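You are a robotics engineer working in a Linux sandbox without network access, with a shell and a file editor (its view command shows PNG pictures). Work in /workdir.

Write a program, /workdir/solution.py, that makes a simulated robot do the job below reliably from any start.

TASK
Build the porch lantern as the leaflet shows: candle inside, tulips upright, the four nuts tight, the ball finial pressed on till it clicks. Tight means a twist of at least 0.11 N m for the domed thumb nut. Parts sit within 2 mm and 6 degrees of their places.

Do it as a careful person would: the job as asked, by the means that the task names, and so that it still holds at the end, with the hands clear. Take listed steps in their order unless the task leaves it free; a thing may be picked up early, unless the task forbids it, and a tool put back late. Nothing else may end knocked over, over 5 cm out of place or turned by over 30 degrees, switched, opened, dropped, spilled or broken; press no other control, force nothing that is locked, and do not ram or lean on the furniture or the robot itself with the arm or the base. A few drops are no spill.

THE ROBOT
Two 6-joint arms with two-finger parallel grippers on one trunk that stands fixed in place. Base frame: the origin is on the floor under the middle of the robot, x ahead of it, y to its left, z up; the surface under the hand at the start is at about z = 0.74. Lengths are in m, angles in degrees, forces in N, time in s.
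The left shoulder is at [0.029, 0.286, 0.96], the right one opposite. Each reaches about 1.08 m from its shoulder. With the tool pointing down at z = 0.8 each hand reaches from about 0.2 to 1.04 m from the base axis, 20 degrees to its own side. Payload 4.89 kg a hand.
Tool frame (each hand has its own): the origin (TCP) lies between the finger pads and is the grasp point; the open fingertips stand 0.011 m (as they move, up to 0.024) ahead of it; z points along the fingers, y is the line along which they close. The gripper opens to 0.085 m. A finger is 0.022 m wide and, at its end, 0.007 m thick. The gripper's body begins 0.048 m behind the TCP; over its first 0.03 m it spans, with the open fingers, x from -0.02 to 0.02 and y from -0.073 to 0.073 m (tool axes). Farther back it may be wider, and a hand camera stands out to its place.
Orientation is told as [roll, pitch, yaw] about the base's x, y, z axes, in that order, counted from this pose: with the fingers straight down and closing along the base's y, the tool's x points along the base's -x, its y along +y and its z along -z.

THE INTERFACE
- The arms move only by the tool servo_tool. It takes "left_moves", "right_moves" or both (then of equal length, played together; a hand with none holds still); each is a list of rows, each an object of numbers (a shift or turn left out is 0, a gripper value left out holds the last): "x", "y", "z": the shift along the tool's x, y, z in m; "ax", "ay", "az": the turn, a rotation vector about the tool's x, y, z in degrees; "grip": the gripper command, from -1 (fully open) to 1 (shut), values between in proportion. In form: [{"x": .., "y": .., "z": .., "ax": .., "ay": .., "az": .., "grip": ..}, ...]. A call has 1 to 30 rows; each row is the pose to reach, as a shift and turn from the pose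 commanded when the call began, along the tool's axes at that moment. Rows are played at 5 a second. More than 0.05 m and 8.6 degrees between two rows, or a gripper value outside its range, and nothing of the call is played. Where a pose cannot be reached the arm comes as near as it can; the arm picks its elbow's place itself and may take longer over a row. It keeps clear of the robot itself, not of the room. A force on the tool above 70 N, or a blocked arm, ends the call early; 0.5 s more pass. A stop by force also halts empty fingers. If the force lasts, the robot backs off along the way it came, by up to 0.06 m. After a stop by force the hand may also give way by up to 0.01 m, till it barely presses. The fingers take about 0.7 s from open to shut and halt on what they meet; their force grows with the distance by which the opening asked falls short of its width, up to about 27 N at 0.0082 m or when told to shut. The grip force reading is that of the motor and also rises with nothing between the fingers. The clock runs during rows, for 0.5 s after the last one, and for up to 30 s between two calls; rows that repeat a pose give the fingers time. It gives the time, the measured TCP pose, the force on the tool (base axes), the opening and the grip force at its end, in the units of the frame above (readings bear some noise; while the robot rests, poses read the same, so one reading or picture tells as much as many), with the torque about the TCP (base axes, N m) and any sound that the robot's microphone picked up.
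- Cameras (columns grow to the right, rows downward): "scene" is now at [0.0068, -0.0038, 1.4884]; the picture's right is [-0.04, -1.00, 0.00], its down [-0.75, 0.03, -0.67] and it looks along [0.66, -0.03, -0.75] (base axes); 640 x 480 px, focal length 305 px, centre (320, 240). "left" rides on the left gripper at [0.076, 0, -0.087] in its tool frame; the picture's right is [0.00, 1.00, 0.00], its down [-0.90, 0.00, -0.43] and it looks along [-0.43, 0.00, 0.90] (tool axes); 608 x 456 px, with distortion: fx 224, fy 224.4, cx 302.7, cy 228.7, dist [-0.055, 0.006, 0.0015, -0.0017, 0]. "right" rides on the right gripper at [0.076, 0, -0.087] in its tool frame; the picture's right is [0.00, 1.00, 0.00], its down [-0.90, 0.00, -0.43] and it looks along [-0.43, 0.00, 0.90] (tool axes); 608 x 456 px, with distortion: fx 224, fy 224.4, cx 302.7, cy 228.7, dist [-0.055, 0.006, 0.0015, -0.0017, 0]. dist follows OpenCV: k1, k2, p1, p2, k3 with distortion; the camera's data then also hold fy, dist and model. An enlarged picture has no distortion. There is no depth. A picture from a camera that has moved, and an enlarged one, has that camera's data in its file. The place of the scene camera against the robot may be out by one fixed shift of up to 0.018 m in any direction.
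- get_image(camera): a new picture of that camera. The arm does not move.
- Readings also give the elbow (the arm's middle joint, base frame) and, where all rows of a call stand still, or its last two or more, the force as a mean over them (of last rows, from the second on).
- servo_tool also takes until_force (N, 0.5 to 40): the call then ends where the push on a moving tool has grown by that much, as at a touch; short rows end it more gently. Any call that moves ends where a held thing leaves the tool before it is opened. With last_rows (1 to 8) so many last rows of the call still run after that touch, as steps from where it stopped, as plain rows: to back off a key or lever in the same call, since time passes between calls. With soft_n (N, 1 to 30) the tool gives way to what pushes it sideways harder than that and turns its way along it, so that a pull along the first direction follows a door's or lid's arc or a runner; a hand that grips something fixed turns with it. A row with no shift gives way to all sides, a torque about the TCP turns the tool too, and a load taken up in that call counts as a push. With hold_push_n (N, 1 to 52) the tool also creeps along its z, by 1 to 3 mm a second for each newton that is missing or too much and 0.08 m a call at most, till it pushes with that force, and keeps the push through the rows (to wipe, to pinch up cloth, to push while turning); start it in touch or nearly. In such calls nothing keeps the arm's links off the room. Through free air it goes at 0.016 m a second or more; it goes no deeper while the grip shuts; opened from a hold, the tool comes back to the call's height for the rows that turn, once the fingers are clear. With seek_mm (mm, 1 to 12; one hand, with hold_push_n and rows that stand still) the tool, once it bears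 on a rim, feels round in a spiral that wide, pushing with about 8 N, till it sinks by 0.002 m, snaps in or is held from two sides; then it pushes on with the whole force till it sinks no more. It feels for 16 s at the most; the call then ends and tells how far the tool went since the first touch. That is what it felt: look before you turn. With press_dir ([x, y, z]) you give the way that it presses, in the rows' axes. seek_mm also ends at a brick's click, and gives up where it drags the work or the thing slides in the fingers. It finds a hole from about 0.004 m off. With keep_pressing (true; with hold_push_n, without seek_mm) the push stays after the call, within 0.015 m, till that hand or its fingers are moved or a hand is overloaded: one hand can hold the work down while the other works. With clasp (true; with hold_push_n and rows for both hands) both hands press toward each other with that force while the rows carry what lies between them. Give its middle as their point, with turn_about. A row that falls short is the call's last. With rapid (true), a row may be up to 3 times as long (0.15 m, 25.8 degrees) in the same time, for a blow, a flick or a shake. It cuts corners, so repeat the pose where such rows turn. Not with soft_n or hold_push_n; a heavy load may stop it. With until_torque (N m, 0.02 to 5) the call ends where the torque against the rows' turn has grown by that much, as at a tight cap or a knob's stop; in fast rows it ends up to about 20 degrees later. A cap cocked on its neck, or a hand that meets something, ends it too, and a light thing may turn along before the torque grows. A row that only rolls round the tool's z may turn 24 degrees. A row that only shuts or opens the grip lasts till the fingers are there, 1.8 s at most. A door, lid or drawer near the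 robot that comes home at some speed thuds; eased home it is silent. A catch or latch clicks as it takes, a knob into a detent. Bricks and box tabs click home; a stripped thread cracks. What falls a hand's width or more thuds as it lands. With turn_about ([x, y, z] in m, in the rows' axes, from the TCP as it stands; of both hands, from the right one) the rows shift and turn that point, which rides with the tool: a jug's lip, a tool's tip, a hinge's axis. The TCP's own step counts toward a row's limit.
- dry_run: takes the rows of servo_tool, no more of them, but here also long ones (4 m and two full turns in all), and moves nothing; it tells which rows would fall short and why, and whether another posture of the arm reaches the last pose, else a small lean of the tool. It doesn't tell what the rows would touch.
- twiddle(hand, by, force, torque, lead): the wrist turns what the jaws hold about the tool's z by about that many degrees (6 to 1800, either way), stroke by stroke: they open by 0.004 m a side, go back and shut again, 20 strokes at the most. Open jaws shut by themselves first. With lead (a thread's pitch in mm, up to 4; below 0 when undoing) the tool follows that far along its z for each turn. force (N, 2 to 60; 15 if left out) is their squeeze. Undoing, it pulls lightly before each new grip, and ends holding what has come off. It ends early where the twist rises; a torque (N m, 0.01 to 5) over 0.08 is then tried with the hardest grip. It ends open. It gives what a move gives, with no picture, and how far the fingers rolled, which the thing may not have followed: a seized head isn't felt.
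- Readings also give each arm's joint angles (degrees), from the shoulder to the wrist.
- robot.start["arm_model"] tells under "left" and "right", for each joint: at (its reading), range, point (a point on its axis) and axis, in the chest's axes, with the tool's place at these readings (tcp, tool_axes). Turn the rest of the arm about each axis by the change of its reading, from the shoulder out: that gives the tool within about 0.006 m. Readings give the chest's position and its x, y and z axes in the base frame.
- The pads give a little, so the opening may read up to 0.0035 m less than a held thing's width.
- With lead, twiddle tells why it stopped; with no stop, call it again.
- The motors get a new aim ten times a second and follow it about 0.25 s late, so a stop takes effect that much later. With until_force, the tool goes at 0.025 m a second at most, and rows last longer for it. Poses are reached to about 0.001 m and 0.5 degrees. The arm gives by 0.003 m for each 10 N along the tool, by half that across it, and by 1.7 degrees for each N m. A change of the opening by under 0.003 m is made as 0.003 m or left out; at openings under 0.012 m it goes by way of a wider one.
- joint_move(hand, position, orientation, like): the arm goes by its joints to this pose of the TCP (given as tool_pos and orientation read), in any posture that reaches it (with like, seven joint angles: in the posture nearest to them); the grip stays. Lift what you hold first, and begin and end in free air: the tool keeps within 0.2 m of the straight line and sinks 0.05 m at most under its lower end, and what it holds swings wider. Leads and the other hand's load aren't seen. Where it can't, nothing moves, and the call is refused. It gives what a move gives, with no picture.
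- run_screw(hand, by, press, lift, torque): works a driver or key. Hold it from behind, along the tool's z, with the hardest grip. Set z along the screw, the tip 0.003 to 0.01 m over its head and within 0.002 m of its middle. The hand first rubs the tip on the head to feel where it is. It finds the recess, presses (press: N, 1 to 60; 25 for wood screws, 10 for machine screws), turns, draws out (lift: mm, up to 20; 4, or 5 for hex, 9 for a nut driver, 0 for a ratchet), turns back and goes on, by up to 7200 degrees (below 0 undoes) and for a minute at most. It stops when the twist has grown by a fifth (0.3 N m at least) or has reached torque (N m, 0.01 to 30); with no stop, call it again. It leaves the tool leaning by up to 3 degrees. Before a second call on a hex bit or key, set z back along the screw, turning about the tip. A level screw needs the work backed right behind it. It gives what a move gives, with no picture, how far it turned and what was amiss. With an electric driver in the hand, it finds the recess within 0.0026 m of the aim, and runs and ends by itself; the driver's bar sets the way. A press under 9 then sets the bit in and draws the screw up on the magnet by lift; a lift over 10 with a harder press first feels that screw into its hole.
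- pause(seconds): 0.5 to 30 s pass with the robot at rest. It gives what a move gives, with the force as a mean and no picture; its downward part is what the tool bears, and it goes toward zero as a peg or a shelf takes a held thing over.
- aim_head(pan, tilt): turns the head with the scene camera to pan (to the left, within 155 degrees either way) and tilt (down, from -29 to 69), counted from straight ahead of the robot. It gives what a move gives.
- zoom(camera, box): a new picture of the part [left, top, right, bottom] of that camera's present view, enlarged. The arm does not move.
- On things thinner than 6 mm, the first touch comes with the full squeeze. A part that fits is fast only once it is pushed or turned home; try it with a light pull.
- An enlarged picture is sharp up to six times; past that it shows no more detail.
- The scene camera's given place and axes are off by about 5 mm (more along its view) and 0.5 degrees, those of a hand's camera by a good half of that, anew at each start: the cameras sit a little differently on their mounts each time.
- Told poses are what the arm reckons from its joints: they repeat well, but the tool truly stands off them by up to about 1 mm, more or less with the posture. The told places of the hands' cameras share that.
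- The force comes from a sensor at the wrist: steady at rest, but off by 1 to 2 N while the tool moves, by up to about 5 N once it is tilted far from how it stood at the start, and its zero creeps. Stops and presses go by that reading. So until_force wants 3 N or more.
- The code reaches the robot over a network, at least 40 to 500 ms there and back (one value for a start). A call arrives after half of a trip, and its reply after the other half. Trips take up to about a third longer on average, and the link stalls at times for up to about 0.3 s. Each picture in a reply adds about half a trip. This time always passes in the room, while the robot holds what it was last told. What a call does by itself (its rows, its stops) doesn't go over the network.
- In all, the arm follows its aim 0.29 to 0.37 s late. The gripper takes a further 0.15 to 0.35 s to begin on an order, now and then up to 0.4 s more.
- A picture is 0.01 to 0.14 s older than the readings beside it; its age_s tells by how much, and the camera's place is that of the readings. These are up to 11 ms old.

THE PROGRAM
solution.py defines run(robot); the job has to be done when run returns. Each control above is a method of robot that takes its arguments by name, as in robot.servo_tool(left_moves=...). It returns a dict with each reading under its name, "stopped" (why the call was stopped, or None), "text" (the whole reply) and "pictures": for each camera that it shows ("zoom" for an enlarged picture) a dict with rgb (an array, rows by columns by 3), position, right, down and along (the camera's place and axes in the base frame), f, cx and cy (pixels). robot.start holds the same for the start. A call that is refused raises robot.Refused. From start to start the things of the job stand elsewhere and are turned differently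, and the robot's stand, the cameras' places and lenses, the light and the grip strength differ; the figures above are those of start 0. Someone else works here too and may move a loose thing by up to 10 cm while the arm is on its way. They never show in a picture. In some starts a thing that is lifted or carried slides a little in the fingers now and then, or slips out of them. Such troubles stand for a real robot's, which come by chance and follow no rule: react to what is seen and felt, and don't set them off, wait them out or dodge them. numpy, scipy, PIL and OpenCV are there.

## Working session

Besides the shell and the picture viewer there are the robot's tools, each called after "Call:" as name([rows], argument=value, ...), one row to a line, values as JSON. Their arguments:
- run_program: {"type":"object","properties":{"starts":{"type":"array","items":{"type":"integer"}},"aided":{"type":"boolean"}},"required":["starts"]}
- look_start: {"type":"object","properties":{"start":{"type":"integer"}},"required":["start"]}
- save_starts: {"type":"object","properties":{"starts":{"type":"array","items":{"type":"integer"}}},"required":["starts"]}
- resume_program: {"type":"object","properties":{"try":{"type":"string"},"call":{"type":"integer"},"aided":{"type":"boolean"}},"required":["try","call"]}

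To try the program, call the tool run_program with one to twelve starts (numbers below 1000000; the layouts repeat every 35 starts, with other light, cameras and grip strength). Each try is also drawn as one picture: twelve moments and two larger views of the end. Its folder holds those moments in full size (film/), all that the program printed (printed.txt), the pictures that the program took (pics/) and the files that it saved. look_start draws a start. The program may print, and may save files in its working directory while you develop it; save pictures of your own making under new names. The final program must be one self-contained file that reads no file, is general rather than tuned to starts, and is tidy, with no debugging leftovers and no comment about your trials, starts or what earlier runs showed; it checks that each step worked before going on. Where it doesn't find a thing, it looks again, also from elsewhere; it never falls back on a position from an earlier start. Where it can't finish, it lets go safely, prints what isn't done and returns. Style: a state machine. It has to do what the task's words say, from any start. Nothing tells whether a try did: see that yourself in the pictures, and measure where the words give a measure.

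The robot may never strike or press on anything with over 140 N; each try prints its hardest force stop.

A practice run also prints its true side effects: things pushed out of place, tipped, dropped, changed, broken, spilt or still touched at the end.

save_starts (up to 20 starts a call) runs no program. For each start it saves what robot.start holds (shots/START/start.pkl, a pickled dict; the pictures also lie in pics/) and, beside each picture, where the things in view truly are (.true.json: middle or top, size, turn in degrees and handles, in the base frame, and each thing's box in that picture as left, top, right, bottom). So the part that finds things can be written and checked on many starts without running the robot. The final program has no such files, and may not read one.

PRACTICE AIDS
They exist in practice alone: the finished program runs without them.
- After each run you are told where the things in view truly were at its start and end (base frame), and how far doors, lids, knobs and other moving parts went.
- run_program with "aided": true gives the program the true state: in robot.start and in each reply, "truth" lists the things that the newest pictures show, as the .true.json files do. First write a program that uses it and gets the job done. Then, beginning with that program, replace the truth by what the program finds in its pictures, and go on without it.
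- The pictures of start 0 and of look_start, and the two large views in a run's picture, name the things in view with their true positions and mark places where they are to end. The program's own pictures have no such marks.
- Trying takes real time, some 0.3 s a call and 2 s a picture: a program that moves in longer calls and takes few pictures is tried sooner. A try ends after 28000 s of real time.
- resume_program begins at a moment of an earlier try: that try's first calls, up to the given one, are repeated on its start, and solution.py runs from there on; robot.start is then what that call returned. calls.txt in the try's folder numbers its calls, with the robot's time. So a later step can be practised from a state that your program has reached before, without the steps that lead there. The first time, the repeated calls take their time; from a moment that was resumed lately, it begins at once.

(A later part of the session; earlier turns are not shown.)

View /workdir/runs/025_start23/film.png

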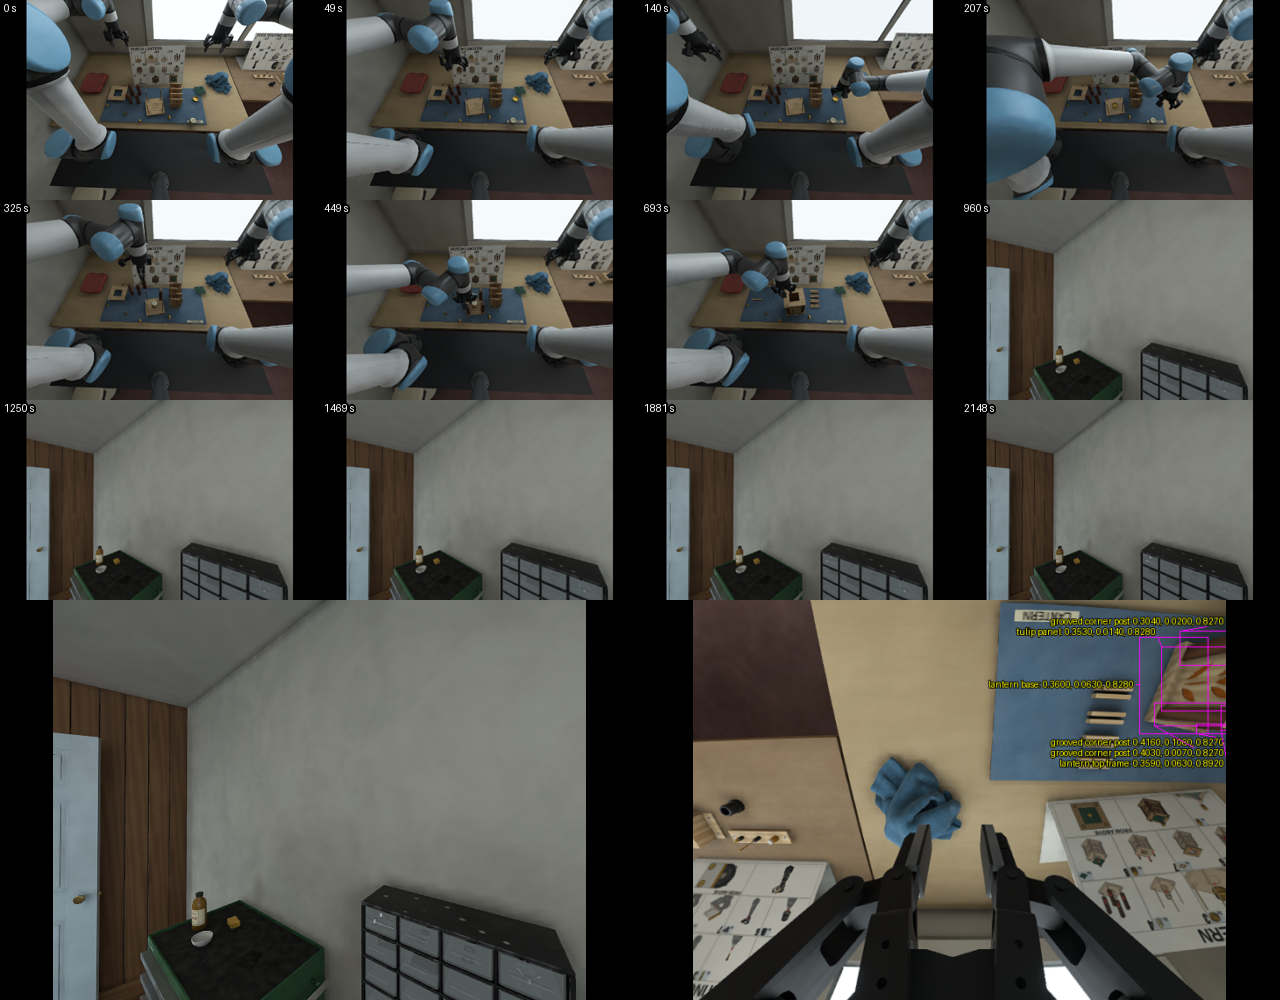

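```bash
cd /workdir; cat src/e_bench.py src/f_station.py
```

```text
# ---------------------------------------------------------------- what stands where

TABLE_GUESS = 741.0
KIT = {FRAME: 1, PANEL: 4, POST: 4, ROOF: 1, CANDLE: 1, HOLDER: 1, FINIAL: 1, NUT: 4}
SMALL = (NUT, FINIAL)
STANDS = {POST: POST_PEG, PANEL: PANEL_RACK, FRAME: FRAME_RESTS}
SURE, PLAUSIBLE = 0.55, 0.42     # merits of a fit

# Seen from the mat: the table, the walls on the left and behind, and the cabinet on the left wall.
TABLE_FRONT = -230.0
ROOM = [box((TABLE_FRONT, 600), (-900, 720), (-60, -MAT_THICKNESS)), box((-1200, 600), (715, 900), (-60, 1200)),
        box((570, 700), (-1200, 900), (-60, 1200)), box((-860, -435), (562, 720), (240, 560))]
UNSEEN = box((-220, 220), (-450, 450), (0, ROD_TOP + 10))


@dataclass(eq=False)
class Thing:
    shape: Shape
    T: np.ndarray

    @property
    def middle(self):
        return apply(self.T, self.shape.middle)

    @property
    def tilt(self):
        return angle_between(self.T[:3, 2], Z)

    @property
    def heading(self):
        """Which way it is tilted."""
        return math.degrees(math.atan2(self.T[1, 2], self.T[0, 2]))

    @property
    def bottom(self):
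        return float(apply(self.T, self.shape.corners)[:, 2].min())

    @property
    def top(self):
        return float(apply(self.T, self.shape.corners)[:, 2].max())


def resting(shape, tilt, heading, spin=0.0, lift=0.0):
    """The part tipped by `tilt` toward `heading`, with its middle over the origin and its bottom at `lift`."""
    axes = turn(Z, heading) @ turn(Y, tilt) @ turn(Z, spin)
    T = pose(-axes @ shape.middle, axes)
    return shifted(T, (lift - Thing(shape, T).bottom) * Z)


LYING = {FINIAL: 83.5, ROOF: 131.0}


def stances(shape, fallen):
    """The ways in which a part may rest: as laid out, or after a fall."""
    lying = LYING.get(shape, 90.0)
    if shape in SMALL:
        return [resting(shape, lying, h) for h in range(0, 360, 20)] + [resting(shape, 0, 0)]
    if not fallen or shape.name == "base":
        period, step = min(shape.spin, 180 if shape is PANEL else 90), 15 if shape is POST else 5
        lifts = (0, 12) if shape is FRAME else (0,)
        return [resting(shape, 0, h, lift=lift) for h in range(0, max(period, 1), step) for lift in lifts]
    if shape is FRAME:
        return [resting(shape, 10, h, spin) for h in range(0, 360, 45) for spin in range(0, 90, 6)]
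    step, spin = (15, 0) if shape in (HOLDER, CANDLE, ROOF) else (5, 90 if shape is PANEL else 0)
    out = [resting(shape, lying, h, spin) for h in range(0, 180 if shape in (POST, PANEL) else 360, step)]
    return out + ([resting(shape, 180, 0)] if shape is HOLDER else [])


def grid(xs, ys, step):
    return np.mgrid[xs[0]:xs[1] + 1:step, ys[0]:ys[1] + 1:step, 0:1].reshape(3, -1).T.astype(float)


def look_alikes(shape, T):
    """Other poses that a rough search can't tell from this one."""
    about = lambda R, centre: pose(centre - R @ centre, R)
    thing = Thing(shape, T)
    if shape is POST:
        turns = [T @ level(0, 0, 0, a) for a in (90, 180, 270)]
        flips = [P @ about(turn(X, 180), shape.middle) for P in [T] + turns] if thing.tilt > 45 else []
        return turns + flips
    if shape in (NUT, HOLDER) and thing.tilt > 40:
        return [T @ about(turn(X, 180), shape.middle)]
    return []


def best_of(fits):
    return max(fits, key=lambda f: f.merit, default=Fit(None))


def step_for(shape):
    """How finely a search has to comb the bench for a part."""
    return 3 if shape in SMALL or shape in (POST, PANEL) else 5


def unspun(shape, T):
    """A round part's pose with its y axis level."""
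    if shape.spin or abs(T[2, 2]) > 0.9999:
        return T
    across = unit(np.cross(Z, T[:3, 2]))
    return pose(T[:3, 3], np.column_stack([np.cross(across, T[:3, 2]), across, T[:3, 2]]))


class Bench:
    def __init__(self):
        self.mat = None
        self.leaflet = None
        self.fixtures = []
        self.base = None
        self.fitted = []        # Things with their poses in the base's frame
        self.loose = []
        self.lost = []          # Things that are no longer where they were last seen
        self.surveyed = False

    def on_mat(self, points, margin=0.0):
        return (np.abs(apply(inverse(self.mat), points)[..., :2]) < np.array(MAT_HALF) - margin).all(axis=-1)

    def floor(self, points, margin=0.0):
        return self.mat[2, 3] - MAT_THICKNESS * ~self.on_mat(points, margin)

    def on_floor(self, points):
        return np.c_[points[:, :2], self.floor(points)]

    def everywhere(self, step, beyond=80):
        x, y = np.array(MAT_HALF) + beyond
        return self.on_floor(apply(self.mat, grid((-x, x), (-y, y), step)))

    def around(self, point, radius, step):
        return self.on_floor(point + grid((-radius, radius), (-radius, radius), step))

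    def lantern(self):
        """The base with all that is on it, as one shape."""
        shape = Shape("base", "wood", 90)
        shape.add(BASE, np.eye(4))
        shape.filling = BASE.filling
        for thing in self.fitted:
            shape.add(thing.shape, thing.T)
        return shape

    def lantern_parts(self):
        if self.base is None:
            return []
        return [(BASE.solids, self.base)] + [(t.shape.solids, self.base @ t.T) for t in self.fitted]

    def surroundings(self, without=None):
        """Everything off the lantern, but for the bench's top."""
        leaflet = [] if self.leaflet is None else [(LEAFLET.solids, self.leaflet)]
        return self.fixtures + leaflet + [(t.shape.solids, t.T) for t in self.loose if t is not without]

    def things(self, without=None):
        return self.surroundings(without) + self.lantern_parts()

    def room(self):
        """The mat, the table, the walls and the robot's plinth; before the survey also all the space that the kit may take."""
        return [(MAT.solids + ROOM + ([] if self.surveyed else [UNSEEN]), self.mat), (PLINTH, np.eye(4))]

    def screens(self, without=None):
        return [(solids, T, 0.5) for solids, T in self.things(without)]

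    def skyline(self):
        """The height that nothing of the kit reaches over."""
        return max([self.base[2, 3] + ROD_TOP] + [Thing(t.shape, self.base @ t.T).top for t in self.fitted])

    def room_at(self, spots, thing, edges=True):
        """How far spots are from all other things and, if asked, from the mat's and the table's edges."""
        spots, room = self.on_floor(spots), np.full(len(spots), 200.0)
        for solids, T in self.things(thing):
            for solid, height in itertools.product(solids, (5, 40)):
                room = np.minimum(room, solid.distance(apply(inverse(T), spots + height * Z)))
        local = apply(inverse(self.mat), spots)[:, :2]
        brink = np.minimum(np.abs((np.abs(local) - MAT_HALF).max(axis=1)), local[:, 0] - TABLE_FRONT)
        return np.minimum(room, brink) if edges else room

    def free_spots(self, thing):
        """Spots on the mat with room round them, the handiest first."""
        spots = self.everywhere(15, -30 - thing.shape.radius / 2)
        room = self.room_at(spots, thing, False) - thing.shape.radius
        worth = np.minimum(room, 55) - 0.03 * np.linalg.norm(spots - thing.middle, axis=1)
        out = []
        while len(out) < 8 and worth.max() > 0:
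            out.append(spots[np.argmax(worth)])
            worth[np.linalg.norm(spots - out[-1], axis=1) < 50] = -1
        return out

    def missing(self, shape):
        return KIT[shape] - sum(t.shape is shape for t in self.loose + self.fitted)

    def is_free(self, shape, T, without=None):
        others = [(solids, P) for solids, P in self.things(without) if solids not in STANDS.values()]
        return not others or Bodies([(shape.solids, T)]).clearance(Bodies(others), 0) > -3.5

    def is_resting(self, shape, T, fallen):
        thing = Thing(shape, T)
        if shape in SMALL and not (thing.tilt < 12 or abs(thing.tilt - 90) < 30 or fallen):
            return False
        height = thing.bottom - self.floor(thing.middle)
        return -4 - MAT_THICKNESS * (thing.tilt > 5) < height < (16 if shape is FRAME or fallen else 11)

    def rests(self, shape, T):
        """The poses near T in which a part rests squarely or leans off the mat's edge, each with its slack in tilt."""
        thing = Thing(shape, T)
        tilt = min((0.0, LYING.get(shape, 90.0), 180.0), key=lambda t: abs(t - thing.tilt))
        axes = swing(T[:3, 2], turn(Z, thing.heading) @ turn(Y, tilt) @ Z) @ T[:3, :3]
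        if shape.spin and 0 < tilt < 180:
            axes = axes @ turn(Z, wrap(signed_angle(axes[:, 1], np.cross(Z, axes[:, 2]), axes[:, 2]), 90))

        def landed(axes, floor):
            P = pose(thing.middle - axes @ shape.middle, axes)
            return shifted(P, (floor - Thing(shape, P).bottom) * Z)

        top, corners = self.mat[2, 3], apply(landed(axes, 0), shape.corners)
        feet, out = corners[corners[:, 2] < 1.5], []
        if self.on_mat(thing.middle, -4):
            out.append((landed(axes, top + 12 * (shape is FRAME and thing.bottom > top + 6)), 0.1))
        if not self.on_mat(feet, 3).any():
            out.append((landed(axes, top - MAT_THICKNESS), 0.1))
        local = apply(inverse(self.mat), thing.middle)
        side = int(np.argmax(np.abs(local[:2]) - MAT_HALF))
        outward = np.sign(local[side]) * self.mat[:3, side]
        beyond = (feet - self.mat[:3, 3]) @ outward - MAT_HALF[side]
        if beyond.min() < 10 and beyond.max() > max(MAT_THICKNESS, -0.4 * beyond.min()):
            lean = min(math.degrees(math.asin(MAT_THICKNESS / beyond.max())), 30.0)
            P = landed(turn(cross(Z, outward), lean) @ axes, top - MAT_THICKNESS)
            crown = (T - P)[:3, 2] * shape.middle[2] * (1, 1, 0)
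            out += [(shifted(P, side * crown), 4.0) for side in ((0, 1, -1) if norm(crown) > 2 else (0,))]
        return out

    def refine(self, views, shape, T, others, reach=3.0):
        """The best fit near a rough pose; resting on the bench is likelier than leaning on something else."""
        def rested(P, slack, reach):
            foot = shape.corners[np.argmin(apply(P, shape.corners)[:, 2])] if slack > 1 else None
            return fit(views, shape, P, (6, 6, 0.15, slack, slack, 10), reach, others, foot)

        def attempt(guess, reach):
            free = fit(views, shape, guess, (6, 6, 4, 3, 3, 6) if shape.radius > 55 else (6, 6, 5, 9, 9, 12), reach, others)
            corners = apply(free.T, shape.corners)
            free.score -= 0.1 if np.min(corners[:, 2] - self.floor(corners, 3)) > -2.5 else 0.3
            return best_of([free] + [rested(*rest, reach) for P in (guess, free.T) for rest in self.rests(shape, P)])

        best = attempt(T, reach)
        if best.merit > 0.25:
            best = best_of([best] + [attempt(P, 1.0 if shape is POST else 3.0) for P in look_alikes(shape, best.T)])
        best.T = unspun(shape, best.T)
        return best

    def sightings(self, views, shape, places, step, wanted, fallen, without=None):
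        """Fits of a shape that could be real parts and aren't known yet, the best first."""
        screens = self.screens(without)
        for solids, T in self.things(without):
            for solid in solids:
                places = places[solid.distance(apply(inverse(T), places + 8 * Z)) > -1] if solids not in STANDS.values() else places
        rough = scan(views, shape, stances(shape, fallen), places, step, 3 * wanted + 4, screens)
        fits = [fit(views, shape, T, (6, 6, 3, 1, 1, 8), step + 1.0, screens) for T in rough]
        fits = [f for f in sorted(fits, key=lambda f: -f.merit) if f.merit > 0.2 and self.is_free(shape, f.T, without)]
        good = []
        for first in fits:
            near = [f for f in good if norm(apply(f.T, shape.middle) - apply(first.T, shape.middle)) < 9]
            if len(good) < 2 * wanted + 2 and len(near) < 2 and all(gap(f.T, first.T)[1] > 20 for f in near):
                good.append(self.refine(views, shape, first.T, screens))
        good = [f for f in good if f.merit > PLAUSIBLE and self.is_resting(shape, f.T, fallen)]
        return sorted(good, key=lambda f: -f.merit)

    def search(self, views, shape, places, step, wanted=1, fallen=False):
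        """Adds up to `wanted` parts of a shape that the views show."""
        found = []
        for best in self.sightings(views, shape, places, step, wanted, fallen) if wanted else []:
            if len(found) < wanted and self.is_free(shape, best.T) and not self.is_other_kind(views, shape, best):
                found.append(self.add(shape, best.T))
                log(f"found a {shape.name} at {found[-1].middle.round(1)}, tilt {found[-1].tilt:.0f}, merit {best.merit:.2f}")
        return found

    def add(self, shape, T):
        thing = Thing(shape, T)
        self.loose.append(thing)
        if not self.surveyed and shape in STANDS:
            self.fixtures.append((STANDS[shape], T))
        return thing

    def lose(self, thing):
        if thing in self.loose:
            self.loose.remove(thing)
        self.lost.append(thing)

    def verify(self, views):
        """Finds the lantern anew, and gives up the places of loose parts that the views don't bear out."""
        for thing in list(self.loose):
            best = fit(views, thing.shape, thing.T, (3, 3, 0.5, 1, 1, 5), 4.0, self.screens(thing))
            note("verify", thing.shape.name, thing.middle, best.score, best.colour, best.count)
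            if best.count >= 25 and best.merit < PLAUSIBLE:
                log(f"the {thing.shape.name} is gone from {thing.middle.round()}")
                self.lose(thing)
            elif best.count >= 25 and gap(best.T, thing.T)[0] > 2:
                thing.T = best.T
        if any(view.inside(view.project(apply(self.base, (0, 0, PLATE)))[0], 60) for view in views):
            best = self.fit_lantern(views, 6.0)
            found = best.T if best.score > 0.5 else self.search_base(views, self.around(self.base[:3, 3], 130, 6), 6)
            if found is not None:
                self.place_base(found)

    def fit_lantern(self, views, reach, cover=()):
        screens = [(solids, T, 0.5) for solids, T in self.surroundings()] + list(cover)
        lantern = self.lantern()
        best = fit(views, lantern, self.base, (reach, reach, 0.1, 0.02, 0.02, reach), reach, screens)
        note("lantern", desc(inverse(self.base) @ best.T), best.score, best.colour, best.count)
        keep(views, [(lantern, best.T)], screens)
        return best

    def place_base(self, T, point=np.zeros(3)):
        """Takes over a fit of the lantern, made level without shifting the given point of it sideways."""
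        base = level(0, 0, self.mat[2, 3], yaw_of(self.base) + wrap(yaw_of(T) - yaw_of(self.base), 90))
        point = apply(base, point)
        self.base = shifted(base, (T[:3, 3] + swing(Z, T[:3, 2]) @ (point - base[:3, 3]) - point) * (1, 1, 0))

    def is_other_kind(self, views, shape, best):
        """Nuts and the finial are alike from afar."""
        other = {NUT: FINIAL, FINIAL: NUT}.get(shape)
        if other is None or not self.missing(other):
            return False
        rivals = self.sightings(views, other, self.around(apply(best.T, shape.middle), 10, 2), 2, 1, False)
        return best_of(rivals).merit > best.merit + 0.03

    def search_base(self, views, places, step):
        shape = self.lantern()
        rough = scan(views, shape, stances(shape, False), places, step, 6)
        best = best_of(fit(views, shape, T, (8, 8, 6, 0.1, 0.1, 5), step + 2.0) for T in rough)
        return best.T if best.merit > PLAUSIBLE else None

    def find_leaflet(self, views):
        turned = [level(70, 0, 0, yaw_of(self.mat) + yaw) for yaw in range(-24, 25, 4)]
        places = apply(self.mat, grid((80, 320), (-250, 250), 12) - MAT_THICKNESS * Z)
        best = best_of(fit(views, LEAFLET, T, (30, 30, 8, 0.5, 0.5, 8), 20)
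                       for T in scan(views, LEAFLET, turned, places, 12, 3))
        self.leaflet = best.T if best.score > 0.25 else None

    def refine_mat(self, views):
        """Corrects the head camera's rough idea of the mat, and of the leaflet with it."""
        turned = [level(0, 0, 0, yaw_of(self.mat) + yaw) for yaw in range(-4, 5, 2)]
        rough = scan(views, MAT, turned, self.mat[:3, 3] + grid((-70, 70), (-70, 70), 7), 7, 3)
        best = best_of(fit(views, MAT, T, (20, 20, 0.1, 0.01, 0.01, 3), 10) for T in rough + [self.mat])
        if best.merit < 0.25:
            raise Trouble("the mat's edges are not in sight")
        if self.leaflet is not None:
            self.leaflet = best.T @ inverse(self.mat) @ self.leaflet
        self.mat = best.T

# ---------------------------------------------------------------- looking round

def around(thing, margin):
    """Points that frame a part with a margin."""
    corners = apply(thing.T, thing.shape.corners)
    return corners + margin * unit(corners - thing.middle)


class Station:
    """Both arms at the bench: they keep out of each other's way and keep track of what is there."""

    def __init__(self, robot):
        self.readings = dict(robot.start)
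        self.arms = [Arm(robot, self.readings, side) for side in ("left", "right")]
        self.bench = Bench()
        self.first_picture = robot.start["pictures"]["scene"]

    def other(self, arm):
        return self.arms[1 - self.arms.index(arm)]

    def obstacles(self, arm, without=None):
        return Bodies(self.bench.things(without) + self.bench.room() + self.other(arm).parts(self.other(arm).T))

    def travel(self, arm, goal):
        if not arm.travel(goal, self.obstacles(arm)):
            raise Trouble(f"no clear way for the {arm.side} arm")

    def try_travel(self, arm, goal):
        """Goes to a pose if there is room at it and a clear way to it."""
        obstacles = self.obstacles(arm)
        return not arm.shuns(goal) and arm.fits([goal], obstacles, 14.0) and arm.travel(goal, obstacles)

    def unbar(self):
        for arm in self.arms:
            arm.barred.clear()

    def park(self, arm):
        """Puts a hand high at its own end of the mat."""
        if arm.home is None:
            room, (_, middle, top) = Bodies(self.bench.room()), self.bench.mat[:3, 3]
            places = itertools.product((450, 400, 350, 300), (480, 560, 640), (330, 380))
            poses = (pose((x, middle + arm.sign * aside, top + height), upright(0)) for aside, x, height in places)
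            arm.home = next((T for T in poses if arm.fits([T], room, 40.0)), arm.T)
        if gap(arm.T, arm.home)[0] > 10:
            self.travel(arm, arm.home)

    def employ(self, arm):
        self.park(self.other(arm))
        return arm

    def nearer_first(self, point):
        return sorted(self.arms, key=lambda arm: -arm.sign * point[1])

    def find_mat(self):
        """Roughly finds the mat and the leaflet with the head's camera."""
        picture, bench, head = self.first_picture, self.bench, self.arms[0]
        for pan, tilt in ((0, 50), (-15, 45), (15, 45), (0, 35), (0, 62), (0, 48)):
            view = View(picture)
            rough = scan([view], MAT, [level(0, 0, 0, yaw) for yaw in range(-15, 16, 3)],
                         grid((250, 900), (-300, 300), 12) + (TABLE_GUESS + MAT_THICKNESS) * Z, 12, 3)
            best = best_of(fit([view], MAT, T, (30, 30, 0.1, 0.01, 0.01, 5), 20) for T in rough)
            if best.merit > 0.25:
                bench.mat = best.T
                bench.find_leaflet([view])
                return
            head.call("aim_head", pan=pan, tilt=tilt)
            picture = head.call("get_image", camera="scene")["pictures"]["scene"]
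        raise Trouble("the mat is not in sight")

    def overhead(self, arm, spot, half=(205, 150), height=290.0, yaws=(0, 40, -40, 90, -90)):
        """A picture of a patch of the bench from above; None if the hand can't get there."""
        for lean, yaw in itertools.product((0, 15, 30), yaws):
            axes = arm.leaning(spot, upright(yaw_of(self.bench.mat) + yaw), lean)
            if self.try_travel(arm, pose(spot - axes @ (0.15 * height, 0, height), axes)):
                return arm.look(spot + rectangle(*half, 0) @ self.bench.mat[:3, :3].T)
        return None

    def find_base(self, arm):
        bench = self.bench
        for offset in ((0, 0), (-40, 90), (-40, -90), (-40, 220), (-40, -220)):
            view = self.overhead(arm, apply(bench.mat, (*offset, 0)), (230, 200), 330.0)
            if view:
                places = bench.around(apply(bench.mat, (*offset, 0)), 200, 6)
                found = bench.search_base([view], places, 6)
                if found is not None:
                    bench.base = found
                    return view
        raise Trouble("the base is not in sight")

    def calibrate_camera(self, arm):
        """Measures how the camera sits on the hand, by looking at the base from all round."""
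        bench = self.bench
        views = [self.find_base(self.employ(arm))]
        plate = apply(bench.base, (0, 0, 50))
        for yaw, tilt in ((0, 0), (-70, 25), (-140, 0), (-70, -20), (0, 25), (70, -20), (140, 0), (70, 25)):
            for share, lean, distance in itertools.product((1, 0), (0, 15, 30), (205, 250)):
                axes = arm.leaning(plate, upright(arm.sign * yaw) @ turn(Y, tilt * share), lean)
                if self.try_travel(arm, pose(plate - distance * axes[:, 2], axes)):
                    views.append(arm.look(apply(bench.base, BASE.corners * (1.25, 1.25, 1.05))))
                    break
        correction, base = calibrate(views, BASE, bench.base, arm.correction)
        if correction is None:
            raise Trouble(f"the {arm.side} camera could not be calibrated")
        arm.correction, arm.calibrated = correction, True
        note("calibrated", arm.side, desc(correction), desc(base))
        bench.base = level(*base[:3, 3], yaw_of(base))
        bench.mat[2, 3] = bench.base[2, 3]

    def survey(self):
        """Finds the whole kit."""
        bench, views = self.bench, []
        for arm in self.arms:
            if not arm.calibrated:
                self.calibrate_camera(arm)
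            for x, y in ((35, 95), (-25, 280)):
                views.append(self.overhead(self.employ(arm), apply(bench.mat, (x, arm.sign * y, 0)), (235, 150)))
        views = [view for view in views if view]
        bench.refine_mat(views)
        for shape in KIT:
            places = bench.everywhere(step_for(shape), -15 if shape in (FRAME, PANEL, POST) else 80)
            bench.search(views, shape, places, step_for(shape), bench.missing(shape))
        bench.surveyed = True
        return views

    def peer(self, arm, thing, unlike):
        """A close picture of a part, as free of cover as can be and from another side than the yaw `unlike`; or none."""
        points, screens, options = apply(thing.T, thing.shape.filling), self.bench.screens(thing), []
        for yaw, lean in itertools.product(range(-150, 151, 30), (0, 20)):
            axes = arm.leaning(thing.middle, upright(yaw_of(self.bench.mat) + yaw), lean)
            distance = (self.bench.skyline() + 45 - thing.middle[2]) / -axes[2, 2]
            goal = pose(thing.middle - axes @ (-5, 0, distance), axes)
            eye = apply(goal @ arm.mount, np.zeros(3))
            worth = -6 * hidden_from(eye, points, screens).mean() + min(abs(wrap(yaw - unlike)), 80) / 80
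            options.append((worth - lean / 30 - abs(wrap(yaw - unlike)) / 400 - abs(yaw) / 400, goal))
        for _, goal in sorted(options, key=lambda option: -option[0]):
            if self.try_travel(arm, goal):
                return [arm.look(around(thing, 25))]
        return []

    def overviews(self, spot, half, yaws):
        """Pictures of a patch of the bench with the hand turned different ways, by whichever arm gets there."""
        for arm in self.nearer_first(spot):
            spread = [np.array(self.bench.mat[:3, :3] @ turn(Z, yaw) @ X) * 40 for yaw in yaws]
            views = [self.overhead(self.employ(arm), spot + aside, (half, half), yaws=(yaw, yaw + 40, yaw - 40))
                     for yaw, aside in zip(yaws, spread)]
            if any(views):
                return [view for view in views if view]
        return []

    def measure(self, views, thing):
        """Finds a loose part's exact pose; the last view counts most, as the part may have moved since the others."""
        screens = self.bench.screens(thing)
        best = self.bench.refine(views[-1:], thing.shape, thing.T, screens)
        if len(views) > 1 and best.merit > PLAUSIBLE:
            both = self.bench.refine(views, thing.shape, thing.T, screens)
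            best = both if both.merit > best.merit - 0.15 else best
        note("measure", thing.shape.name, desc(best.T), best.score, best.colour, best.count)
        keep(views[-1:], [(thing.shape, best.T)], screens)
        if best.merit < PLAUSIBLE:
            self.bench.lose(thing)
            raise Trouble(f"the {thing.shape.name} is not where it was")
        thing.T = best.T

    def measure_held(self, arm, view=None):
        """Finds how the part sits between the fingers; it may have slid down in them."""
        shape, screens = arm.held.shape, self.bench.screens()
        view = view or arm.look(around(Thing(shape, arm.T @ arm.held.T), 14))
        expected, pivot, axes = view.tool @ arm.held.T, inverse(arm.held.T)[:3, 3], view.tool[:3, :3]
        firm = fit([view], shape, expected, (0.5, 0.6, 0.4, 0.4, 0.8, 0.6), 2.0, screens, pivot, axes)
        slid = best_of(fit([view], shape, shifted(expected, -drop * Z), (1.2, 0.6, 3, 0.6, 4, 0.6), 3.0, screens, pivot, axes)
                       for drop in range(-2, 24, 4))
        best = slid if slid.merit > firm.merit + (0.06 if slid.T[2, 3] < firm.T[2, 3] else 0.2) else firm
        note("held", "SLID" if best is slid else "", desc(inverse(view.tool) @ best.T @ inverse(arm.held.T)), best.score, best.colour, best.count, firm.merit, slid.merit)
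        keep([view], [(shape, best.T)], screens)
        if best.merit < 0.3:
            raise Trouble(f"the {shape.name} is not in the hand as it was")
        arm.held.T = inverse(view.tool) @ best.T

    def measure_both(self, arm, mouth):
        """Finds the held part and the lantern from the same standpoint; `mouth` is where they are to meet."""
        bench, held = self.bench, Thing(arm.held.shape, arm.T @ arm.held.T)
        views = [arm.look(np.r_[around(held, 12), apply(bench.base, mouth) + circle(20, 0)]),
                 arm.look(around(Thing(bench.lantern(), bench.base), 10))]
        self.measure_held(arm, views[0])
        best = bench.fit_lantern(views, 4.0, [(held.shape.solids, arm.T @ arm.held.T, 1.0)])
        if best.score < 0.45:
            raise Trouble("the lantern is not where it was")
        bench.place_base(best.T, mouth)

    def find_lantern(self, arm, slot):
        """Brings the lantern's place up to date, after a part was put in a slot."""
        bench = self.bench
        view = arm.look(around(Thing(bench.lantern(), bench.base), 25))
        best = bench.fit_lantern([view], 5.0, [(slot.shape.solids, bench.base @ slot.T, 2.0)])
        if best.score < 0.45:
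            best = Fit(bench.search_base([view], bench.around(bench.base[:3, 3], 60, 4), 4))
        if best.T is None:
            raise Trouble("the lantern is not where it was")
        bench.place_base(best.T, slot.T[:3, 3])
        return view

    def measure_fitted(self, arm, slot):
        """Fits a part that was let go at its place."""
        bench, shape, view = self.bench, slot.shape, self.find_lantern(arm, slot)
        others, seat = [(solids, T, 0.0) for solids, T in bench.lantern_parts()], bench.base @ slot.T
        seated = fit([view], shape, seat, (1, 1, 1, 1, 1, 2), 3.0, others)
        raised = best_of(fit([view], shape, shifted(seat, lift * Z), (2, 2, 3, 3, 3, 3), 3.0, others) for lift in (4, 8, 12, 16))
        best = raised if raised.merit > seated.merit + 0.1 else seated
        note("fitted", shape.name, desc(inverse(seat) @ best.T), best.score, best.colour, best.count, seated.merit, raised.merit)
        keep([view], [(shape, best.T)], others)
        return best
```

```bash
cd /workdir; cat src/g_plan.py src/b_shapes.py
```

```text
# ---------------------------------------------------------------- grips and places

SEAT = PLATE - RECESS
POST_TOP = SEAT + POST_LENGTH
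DECK = POST_TOP + FRAME_THICKNESS
BACK = 50.0         # the last, straight stretch of the way to a part


@dataclass(eq=False)
class Slot:
    shape: Shape
    T: np.ndarray       # the part's seat in the base's frame
    entry: float        # how far over its seat the part first meets the lantern
    sunk: float = 2.5   # a part that gets down to this height has found its place


def leaflet_order():
    """The steps of the leaflet; each is a list of places that may be filled in any order."""
    all_round = lambda shape, T, *depths: [Slot(shape, level(0, 0, 0, 90 * k) @ T, *depths) for k in range(4)]
    return [[Slot(HOLDER, level(0, 0, SEAT), RECESS, 1.6)],
            [Slot(CANDLE, level(0, 0, SEAT + 2.8), 15)],
            all_round(POST, level(50, 50, SEAT), ROD_TOP - SEAT, 1.6),
            all_round(PANEL, level(0, 50, PLATE), POST_TOP - PLATE),
            [Slot(FRAME, level(0, 0, POST_TOP), ROD_TOP - POST_TOP)],
            all_round(NUT, level(50, 50, DECK), ROD_TOP - DECK, 7.5),
            [Slot(ROOF, level(0, 0, DECK - 8), 8, 3.5)],
            [Slot(FINIAL, level(0, 0, DECK - 8 + 53.2), 9.0, 7.0)]]


@dataclass
class Hold:
    """Where the fingers take a kind of part."""
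    width: float
    gape: float         # the opening on the way in and out
    height: float       # where the fingers' middle line crosses the part's axis
    depth: float        # how far the fingertips reach past that point
    least_depth: float
    leans: tuple = (0, 15, 30)      # of the fingers to the part's axis, for fitting it; above 0 the camera is low
    aside: tuple = (0,)


HOLDS = {HOLDER: Hold(43.8, 60, 14, 8, 2), CANDLE: Hold(38, 54, 36, 14, 3, (0, 15)),
         POST: Hold(22.2, 36, 104, 20, 1.5, (0, 15, 30, -15, -30)),
         PANEL: Hold(5.2, 20, 100, 20, 8, (0, 15, 30, 45, -15, -30)),
         FRAME: Hold(35, 50, 10, 16, 5, (0,), (49.5, -49.5)), NUT: Hold(16.2, 27, 10, 7, 0.5, (0,)),
         ROOF: Hold(17.9, 32, 50, 9, 4), FINIAL: Hold(21, 32, 18.5, 9, 3.5)}


@dataclass
class Grip:
    T: np.ndarray       # the tool's pose in the part's frame
    width: float
    gape: float


def grips(thing, floor, *leans):
    """Ways to take a part as it rests, with the fingertips just off the floor."""
    hold, round_grip = HOLDS[thing.shape], thing.shape.spin == 0 or thing.shape is ROOF
    spins = range(0, 360, 15 if round_grip and thing.tilt < 45 else 180 if thing.shape is PANEL else 90)
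    out = []
    for lean, spin, aside in itertools.product(leans, spins, hold.aside):
        axes = upright(spin) @ turn(Y, -lean)
        across, closing, along = (thing.T[:3, :3] @ axes)[2]
        if along > -0.35 or abs(closing) > 0.45:
            continue
        height, cosine, sine = hold.height, np.cos(np.radians(lean)), abs(np.sin(np.radians(lean)))
        for _ in range(2):
            centre = turn(Z, spin) @ (0, aside, height)
            room = apply(thing.T, centre)[2] - floor - 1.0 - 11 * abs(across) - (hold.width / 2 + 7) * abs(closing)
            depth = min(hold.depth - (11 * sine if thing.shape is ROOF else 0), room / -along)
            if abs(lean) < 75 and thing.shape is not FRAME:
                height = max(hold.height, 1.0 + depth * cosine + 11 * sine)
        if depth >= hold.least_depth:
            out.append(Grip(pose(centre + (depth - fingertip(hold.width)) * axes[:, 2], axes), hold.width, hold.gape))
    return out


def end_grips(thing, floor):
    """Ways to take a small lying part by its two ends."""
    out, length = [], 2 * thing.shape.middle[2]
    for (lean, aside), side in itertools.product(((0, 0), (20, 0), (-20, 0), (38, 0), (-38, 0), (0, 6), (0, -6)), (-90, 90)):
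        axes = upright(thing.heading + side) @ turn(Y, -lean)
        depth = (thing.middle[2] - floor - 1.0 - 11 * abs(axes[2, 0])) / -axes[2, 2]
        T = pose(thing.middle + axes @ (aside, 0, depth - fingertip(length)), axes)
        if depth >= 2.0:
            out.append(Grip(inverse(thing.T) @ T, length, length + 13))
    return out


def nips(thing, floor):
    """Ways to catch a small lying part with the very ends of the fingers: too weak to carry it, enough to draw it along."""
    out, hold = [], HOLDS[thing.shape]
    for side, lean in itertools.product((0, 90, 180, 270), (0, 18, -18, 33, -33)):
        point, width = (thing.middle, 2 * thing.shape.middle[2]) if side % 180 else (apply(thing.T, hold.height * Z), hold.width)
        axes = upright(thing.heading + side) @ turn(Y, lean)
        corner = axes @ (-9.5 * np.sign(round(axes[2, 0], 3)), 0, fingertip(width))
        T = pose((*point[:2], floor + 1.0 + 1.5 * abs(axes[2, 0])) - corner, axes)
        out.append(Grip(inverse(thing.T) @ T, width, width + 11))
    return out


def spun(shape, T, step=15):
    """All the poses that put a part in the same place."""
    return [T @ level(0, 0, 0, spin) for spin in range(0, 360, shape.spin or step)]


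@dataclass
class Plan:
    arm: Arm
    thing: Thing
    grip: Grip
    goal: np.ndarray        # the part's pose when it is let go
    slot: Slot = None       # None if the part is only moved, to be taken anew
    worth: float = 0.0
    drawn: bool = False     # whether it stays on the bench all the way


class Planner:
    """Chooses the arm, the grip and the way to put a part, so that nothing is touched."""

    def __init__(self, station, thing):
        self.station, self.bench, self.thing, self.hold = station, station.bench, thing, HOLDS[thing.shape]
        things, room = self.bench.things(thing), self.bench.room()
        self.things, self.room = Bodies(things), Bodies(room)
        self.all = {arm: Bodies(things + room + station.other(arm).parts(station.other(arm).home)) for arm in station.arms}

    def ease(self, arm, grip, part, back=0.0):
        """How well a hand keeps clear at the part, on its way there and while it lifts the part; None if it doesn't."""
        T, bottom = part @ grip.T, Thing(self.thing.shape, part).bottom
        hand = lambda P, sweep=None: Bodies(arm.hand(P, grip.gape), sweep)
        if hand(T).clearance(self.room, 0.3, 0.3) < 0.3 or hand(T).clearance(self.things, 1.0, 1.0) < 1.0:
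            return None
        rise, raised = max(self.bench.skyline() + 16 - bottom, 30) * Z, shifted(T, 6 * Z)
        space = hand(raised, rise).clearance(self.things, 10.0, 2.0)
        if back and T[2, 2] > -0.999:
            space = hand(raised, -back * T[:3, 2]).clearance(self.things, space, 2.0)
            space = hand(moved(T, z=-back), rise).clearance(self.things, space, 2.0)
        if space < 2.0:
            return None
        for P in [T, shifted(T, rise), shifted(T, 0.35 * rise)] + [moved(T, z=-back)] * bool(back):
            links = arm.links(P)
            if links is None or arm.shuns(P) or Bodies(links + [(WRIST, P)]).clearance(self.all[arm], 16.0, 16.0) < 16.0:
                return None
        across = max(0.0, arm.sign * (self.bench.mat[1, 3] - T[1, 3]))
        return space - abs(arm.chain.solve(T)[0][5]) / 120 - norm((T[:3, 3] - arm.chain.points[0])[:2]) / 200 - across / 50

    def takes(self, arms, ways, *leans, at=None):
        """Those of the ways to grip the part that are clear, with their worth, the best first."""
        thing, out = self.thing if at is None else Thing(self.thing.shape, at), []
        for floor in set(self.bench.floor(thing.middle + circle(25, 0, count=8))):
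            for arm, grip in itertools.product(arms, ways(thing, floor, *leans)):
                ease = self.ease(arm, grip, thing.T, BACK)
                if ease is not None:
                    out.append((ease + (self.bench.mat[2, 3] - floor) / 8, arm, grip))
        return sorted(out, key=lambda take: -take[0])

    def puts(self, arm, grip, goals):
        """The part's goal poses that are clear for a grip, with their worth, the best first."""
        eases = [(self.ease(arm, grip, goal), goal) for goal in goals]
        return sorted((put for put in eases if put[0] is not None), key=lambda put: -put[0])

    def fitting(self, arms, slot):
        """A plan that takes the part straight to its slot."""
        if self.thing.tilt > 40:
            return None
        best = None
        for lean in self.hold.leans:
            plans = []
            for ease, arm, grip in self.takes(arms, grips, lean):
                if len(plans) < 8 and (slot.shape.spin or all(plan.arm is not arm for plan in plans)):
                    for more, goal in self.puts(arm, grip, spun(slot.shape, self.bench.base @ slot.T))[:1]:
                        plans.append(Plan(arm, self.thing, grip, goal, slot, ease + more - abs(lean) / 3))
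            best = max(filter(None, plans + [best]), key=lambda plan: plan.worth, default=None)
            if best and best.worth > 5:
                break
        return best

    def raising_leans(self):
        """The leans with which a lying part can be stood up, the best first."""
        return (-65, -72) if self.thing.shape is ROOF else (-55, -62, 40, -48, -68, 33)

    def setting_down(self, arm, grip, tilt):
        """A pose on a free spot of the mat in which a held part can be left, and taken again for its next move."""
        shape, arms = self.thing.shape, self.station.arms
        for spot in self.bench.free_spots(self.thing):
            rests = [shifted(resting(shape, tilt, heading), spot) for heading in range(0, 360, 30)]
            for ease, goal in self.puts(arm, grip, rests):
                again = self.takes(arms, grips, self.raising_leans()[0] if tilt else 0, at=goal)
                if again and again[0][0] > 0:
                    return ease, goal
        return None

    def staging(self, arms):
        """A plan that stands the part up on a free spot or, where it is too cramped for that, moves it there."""
        lying = LYING.get(self.thing.shape, 90.0)
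        if self.thing.tilt < 40:
            rounds = [((0, 15, -15, 30, -30), 0.0)]
        elif self.thing.tilt > 150:
            rounds = [((135, -135, 125, -125, 145, -145), lying)]
        else:
            rounds = [((lean,), 0.0) for lean in self.raising_leans()]
            rounds += [((lean, -lean), lying) for lean in (90, 75, 105, 120)]
            rounds += [((), lying)] * (self.thing.shape in SMALL)
        for rank, (leans, tilt) in enumerate(rounds):
            for ease, arm, grip in self.takes(arms, grips if leans else end_grips, *leans)[:4]:
                put = self.setting_down(arm, grip, tilt)
                if put:
                    return Plan(arm, self.thing, grip, put[1], None, ease + put[0] - 100 - 3 * rank)
        return None

    def drawing(self, arms):
        """A plan that draws a small lying part away from whatever keeps the fingers from getting round it."""
        thing, bench = self.thing, self.bench
        if thing.shape not in SMALL:
            return None
        shifts = np.concatenate([circle(distance, 0) for distance in (20, 35)])
        shifts = shifts[np.argsort(-bench.room_at(thing.middle + shifts, thing))][:10]
        body = lambda sweep: Bodies([(thing.shape.solids, thing.T)], sweep).clearance(self.things, 1.0)
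        for shift, (ease, arm, grip) in itertools.product(shifts, self.takes(arms, nips)):
            goal, hand = shifted(thing.T, shift), Bodies(arm.hand(thing.T @ grip.T, grip.width), shift)
            level_way = np.ptp(bench.floor(thing.middle + np.outer(np.linspace(0, 1, 8), shift))) == 0
            if level_way and body(shift) > body(None) - 1 and hand.clearance(self.things, 0.5) >= 0.5 \
                    and hand.clearance(self.room, 0.2) >= 0.2 and self.puts(arm, grip, [goal]):
                return Plan(arm, thing, grip, goal, None, ease - 200, True)
        return None

    def plan(self, arms, slot):
        return self.fitting(arms, slot) or self.staging(arms) or self.drawing(arms)
# ---------------------------------------------------------------- the parts of the kit

class Shape:
    """Edges, outlines and convex bodies of a part; its origin is the middle of its foot, z is up."""

    def __init__(self, name, colour, spin, shade=1.0):
        self.name = name
        self.colour = colour
        self.spin = spin        # the turn about z after which it looks the same; 0 if round
        self.shade = shade      # how much a change of brightness counts as an edge
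        self.points, self.tangents = np.zeros((0, 3)), np.zeros((0, 3))
        self.flanks, self.balls, self.solids = [], [], []

    def edge(self, points, tangents):
        self.points = np.r_[self.points, points]
        self.tangents = np.r_[self.tangents, np.broadcast_to(unit(tangents), points.shape)]

    def line(self, a, b, step):
        a, b = np.array(a, float), np.array(b, float)
        count = max(1, round(norm(b - a) / step))
        self.edge(a + np.outer((np.arange(count) + 0.5) / count, b - a), b - a)

    def loop(self, corners, step):
        for a, b in zip(corners, np.roll(corners, -1, axis=0)):
            self.line(a, b, step)

    def struts(self, lower, upper, step):
        for a, b in zip(lower, upper):
            self.line(a, b, step)

    def ring(self, r, z, count, centre=(0, 0)):
        self.edge(circle(r, z, centre, count), np.cross(Z, circle(1, 0, count=count)))

    def drum(self, r0, z0, r1, z1, count, centre=(0, 0)):
        """A cylinder or cone: a body with `count` samples on each side of its outline."""
        share = (np.arange(count) + 0.5) / max(count, 1)
        for s in share:
            self.flanks.append((*centre, r0 + s * (r1 - r0), z0 + s * (z1 - z0), r1 - r0, z1 - z0))
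        self.solids.append(Solid(np.r_[circle(r0, z0, centre), circle(r1, z1, centre)]))

    def ball(self, r, z):
        self.balls.append((r, z))
        rings = [circle(r * np.cos(a), z + r * np.sin(a), count=10) for a in np.radians([-75, -38, 0, 38, 75])]
        self.solids.append(Solid(np.concatenate(rings)))

    def samples(self, eye):
        """Points and tangents on all edges and on the outline as seen from the eye."""
        points, tangents = [self.points], [self.tangents]
        if self.flanks:
            cx, cy, r, z, dr, dz = np.array(self.flanks).T
            reach = np.maximum(np.hypot(eye[0] - cx, eye[1] - cy), 1e-6)
            cosine = (r + dr / dz * (eye[2] - z)) / reach
            for side in (-1, 1):
                a = np.arctan2(eye[1] - cy, eye[0] - cx) + side * np.arccos(np.clip(cosine, -1, 1))
                seen = np.abs(cosine) < 0.98
                points.append(np.c_[cx + r * np.cos(a), cy + r * np.sin(a), z][seen])
                tangents.append(unit(np.c_[dr * np.cos(a), dr * np.sin(a), dz])[seen])
        for r, z in self.balls:
            ray = eye - z * Z
            axes, ring = swing(Z, ray), circle(1, 0, count=36)
            near = r * r / norm(ray)
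            points.append(z * Z + (ring * np.sqrt(r * r - near * near) + near * Z) @ axes.T)
            tangents.append(np.cross(Z, ring) @ axes.T)
        return np.concatenate(points), np.concatenate(tangents)

    def add(self, other, T):
        """Takes in another part that stands upright at T."""
        self.edge(apply(T, other.points), other.tangents @ T[:3, :3].T)
        for cx, cy, r, z, dr, dz in other.flanks:
            self.flanks.append((*apply(T, (cx, cy, 0))[:2], r, z + T[2, 3], dr, dz))
        self.solids += [Solid(apply(T, solid.corners)) for solid in other.solids]

    @cached_property
    def filling(self):
        """Points spread through the part's volume."""
        low, high = self.corners.min(axis=0), self.corners.max(axis=0)
        points = low + (high - low) * (np.outer(np.arange(1, 2000), (0.8191725, 0.6710436, 0.5497005)) % 1)
        return points[np.min([solid.distance(points) for solid in self.solids], axis=0) < -0.5][:60]

    @cached_property
    def corners(self):
        return np.concatenate([solid.corners for solid in self.solids])

    @cached_property
    def middle(self):
        return (self.corners.min(axis=0) + self.corners.max(axis=0)) / 2

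    @cached_property
    def radius(self):
        return float(np.linalg.norm(self.corners - self.middle, axis=1).max())


MAT_HALF, MAT_THICKNESS = (154.5, 380.0), 8.0
RODS = rectangle(50, 50, 0)[:, :2]
PLATE, RECESS, ROD_TOP = 21.2, 3.0, 158.0
POST_LENGTH, PANEL_HEIGHT, FRAME_THICKNESS = 120.0, 116.0, 10.0


def make_base():
    s = Shape("base", "wood", 90)
    s.loop(rectangle(66.85, 66.85, PLATE), 5)
    s.loop(rectangle(67, 67, 3), 10)
    s.ring(22.85, PLATE, 28)
    s.solids.append(box((-67, 67), (-67, 67), (0, PLATE)))
    for rod in RODS:
        s.loop(rectangle(11.55, 11.55, PLATE, rod), 8)
        s.drum(2.4, PLATE, 2.4, ROD_TOP - 1, 16, rod)
    return s


def make_holder():
    s = Shape("holder", "brass", 0, shade=0.5)
    s.ring(21.9, 17.7, 48)
    s.ring(20.3, 17.7, 24)
    s.ring(21.9, 0.7, 48)
    s.drum(21.9, 0, 21.9, 17.7, 5)
    return s


def make_candle():
    s = Shape("candle", "wax", 0)
    s.ring(19, 1, 40)
    s.ring(19, 43, 40)
    s.ring(17.1, 45, 24)
    s.drum(19, 1, 19, 43, 12)
    s.drum(19, 43, 17.1, 45, 0)
    s.drum(3.6, 45, 3, 63, 0)
    return s


def make_post():
    """Its grooves open toward -x and -y."""
    s = Shape("post", "walnut", 360)
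    h, g, d = 10.85, 3.1, 5.8
    for k, z, step in ((10.6, POST_LENGTH, 1.7), (h, 0.4, 2.7)):
        section = np.array([(k, k), (-k, k), (-k, g), (-d, g), (-d, -g), (-k, -g), (-k, -k),
                            (-g, -k), (-g, -d), (g, -d), (g, -k), (k, -k)])
        s.loop(np.c_[section, np.full(len(section), z)], step)
    s.ring(3.1, POST_LENGTH, 12)
    s.struts(rectangle(h, h, 0), rectangle(h, h, POST_LENGTH), 7)
    s.solids.append(box((-h, h), (-h, h), (0.4, POST_LENGTH)))
    return s


def make_panel():
    """Its faces look along y."""
    s = Shape("panel", "wood", 180)
    s.loop(rectangle(43.5, 2.6, PANEL_HEIGHT), 3)
    s.loop(rectangle(43.5, 2.6, 0), 6)
    s.struts(rectangle(43.5, 2.6, 0), rectangle(43.5, 2.6, PANEL_HEIGHT), 7)
    s.solids.append(box((-43.5, 43.5), (-2.6, 2.6), (0, PANEL_HEIGHT)))
    return s


def make_frame():
    s = Shape("frame", "wood", 90)
    s.loop(rectangle(66.85, 66.85, FRAME_THICKNESS), 5)
    s.loop(rectangle(32, 32, FRAME_THICKNESS), 5)
    s.loop(rectangle(67, 67, 0), 10)
    s.loop(rectangle(32, 32, 0), 10)
    for rod in RODS:
        s.ring(3.2, FRAME_THICKNESS, 10, rod)
    for side in ((32, 67), (-67, -32)):
        s.solids += [box(side, (-67, 67), (0, FRAME_THICKNESS)), box((-67, 67), side, (0, FRAME_THICKNESS))]
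    return s


def make_nut():
    s = Shape("nut", "brass", 0, shade=0.25)
    s.ring(8.1, 0, 32)
    s.ring(8.1, 14.5, 16)
    s.ring(5.9, 18.9, 28)
    s.drum(8.1, 0, 8.1, 14.5, 12)
    s.drum(7.3, 14.5, 5.9, 18.9, 4)
    s.drum(5.0, 18.9, 1.0, 20.6, 0)
    return s


def make_roof():
    s = Shape("roof", "green", 90)
    s.loop(rectangle(38.9, 38.9, 8), 4)
    s.loop(rectangle(38.9, 38.9, 12.2), 4)
    s.struts(rectangle(38.9, 38.9, 12.2), rectangle(10.9, 10.9, 39.2), 6)
    s.ring(8.95, 53.2, 24)
    s.drum(8.95, 39.2, 8.95, 53.2, 5)
    s.drum(2.9, 53.2, 2.9, 62, 4)
    s.solids.append(Solid(np.r_[rectangle(38.9, 38.9, 8), rectangle(38.9, 38.9, 12.2), rectangle(10.9, 10.9, 39.2)]))
    s.solids.append(box((-31.3, 31.3), (-31.3, 31.3), (0, 8)))
    return s


def make_finial():
    s = Shape("finial", "brass", 0, shade=0.25)
    s.ring(8.4, 0, 32)
    s.ring(8.4, 9.3, 16)
    s.drum(8.4, 0, 8.4, 9.3, 8)
    s.ball(10.5, 18.5)
    return s


def make_mat():
    """Its origin is the middle of its top."""
    s = Shape("mat", "blue", 180, shade=0.3)
    s.loop(rectangle(*MAT_HALF, 0), 12)
    s.solids.append(box((-MAT_HALF[0], MAT_HALF[0]), (-MAT_HALF[1], MAT_HALF[1]), (-MAT_THICKNESS, 0)))
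    return s


def make_leaflet():
    """A tent card; its origin is the middle of its front edge."""
    s = Shape("leaflet", "paper", 360)
    face = np.array([(0, 210, 0), (140, 210, 262), (140, -210, 262), (0, -210, 0)], float)
    s.loop(face, 12)
    s.solids.append(Solid(np.r_[face, face + 6 * X]))
    return s


MAT, LEAFLET = make_mat(), make_leaflet()
PANEL_RACK = [box((-36, 36), (-12, -3), (0, 16)), box((-36, 36), (3, 12), (0, 16))]
POST_PEG = [box((-3, 3), (-3, 3), (0, 18))]
FRAME_RESTS = [box((-58, -42), (-42, 42), (-12, 0)), box((42, 58), (-42, 42), (-12, 0))]
BASE, HOLDER, CANDLE, POST, PANEL = make_base(), make_holder(), make_candle(), make_post(), make_panel()
FRAME, NUT, ROOF, FINIAL = make_frame(), make_nut(), make_roof(), make_finial()
```

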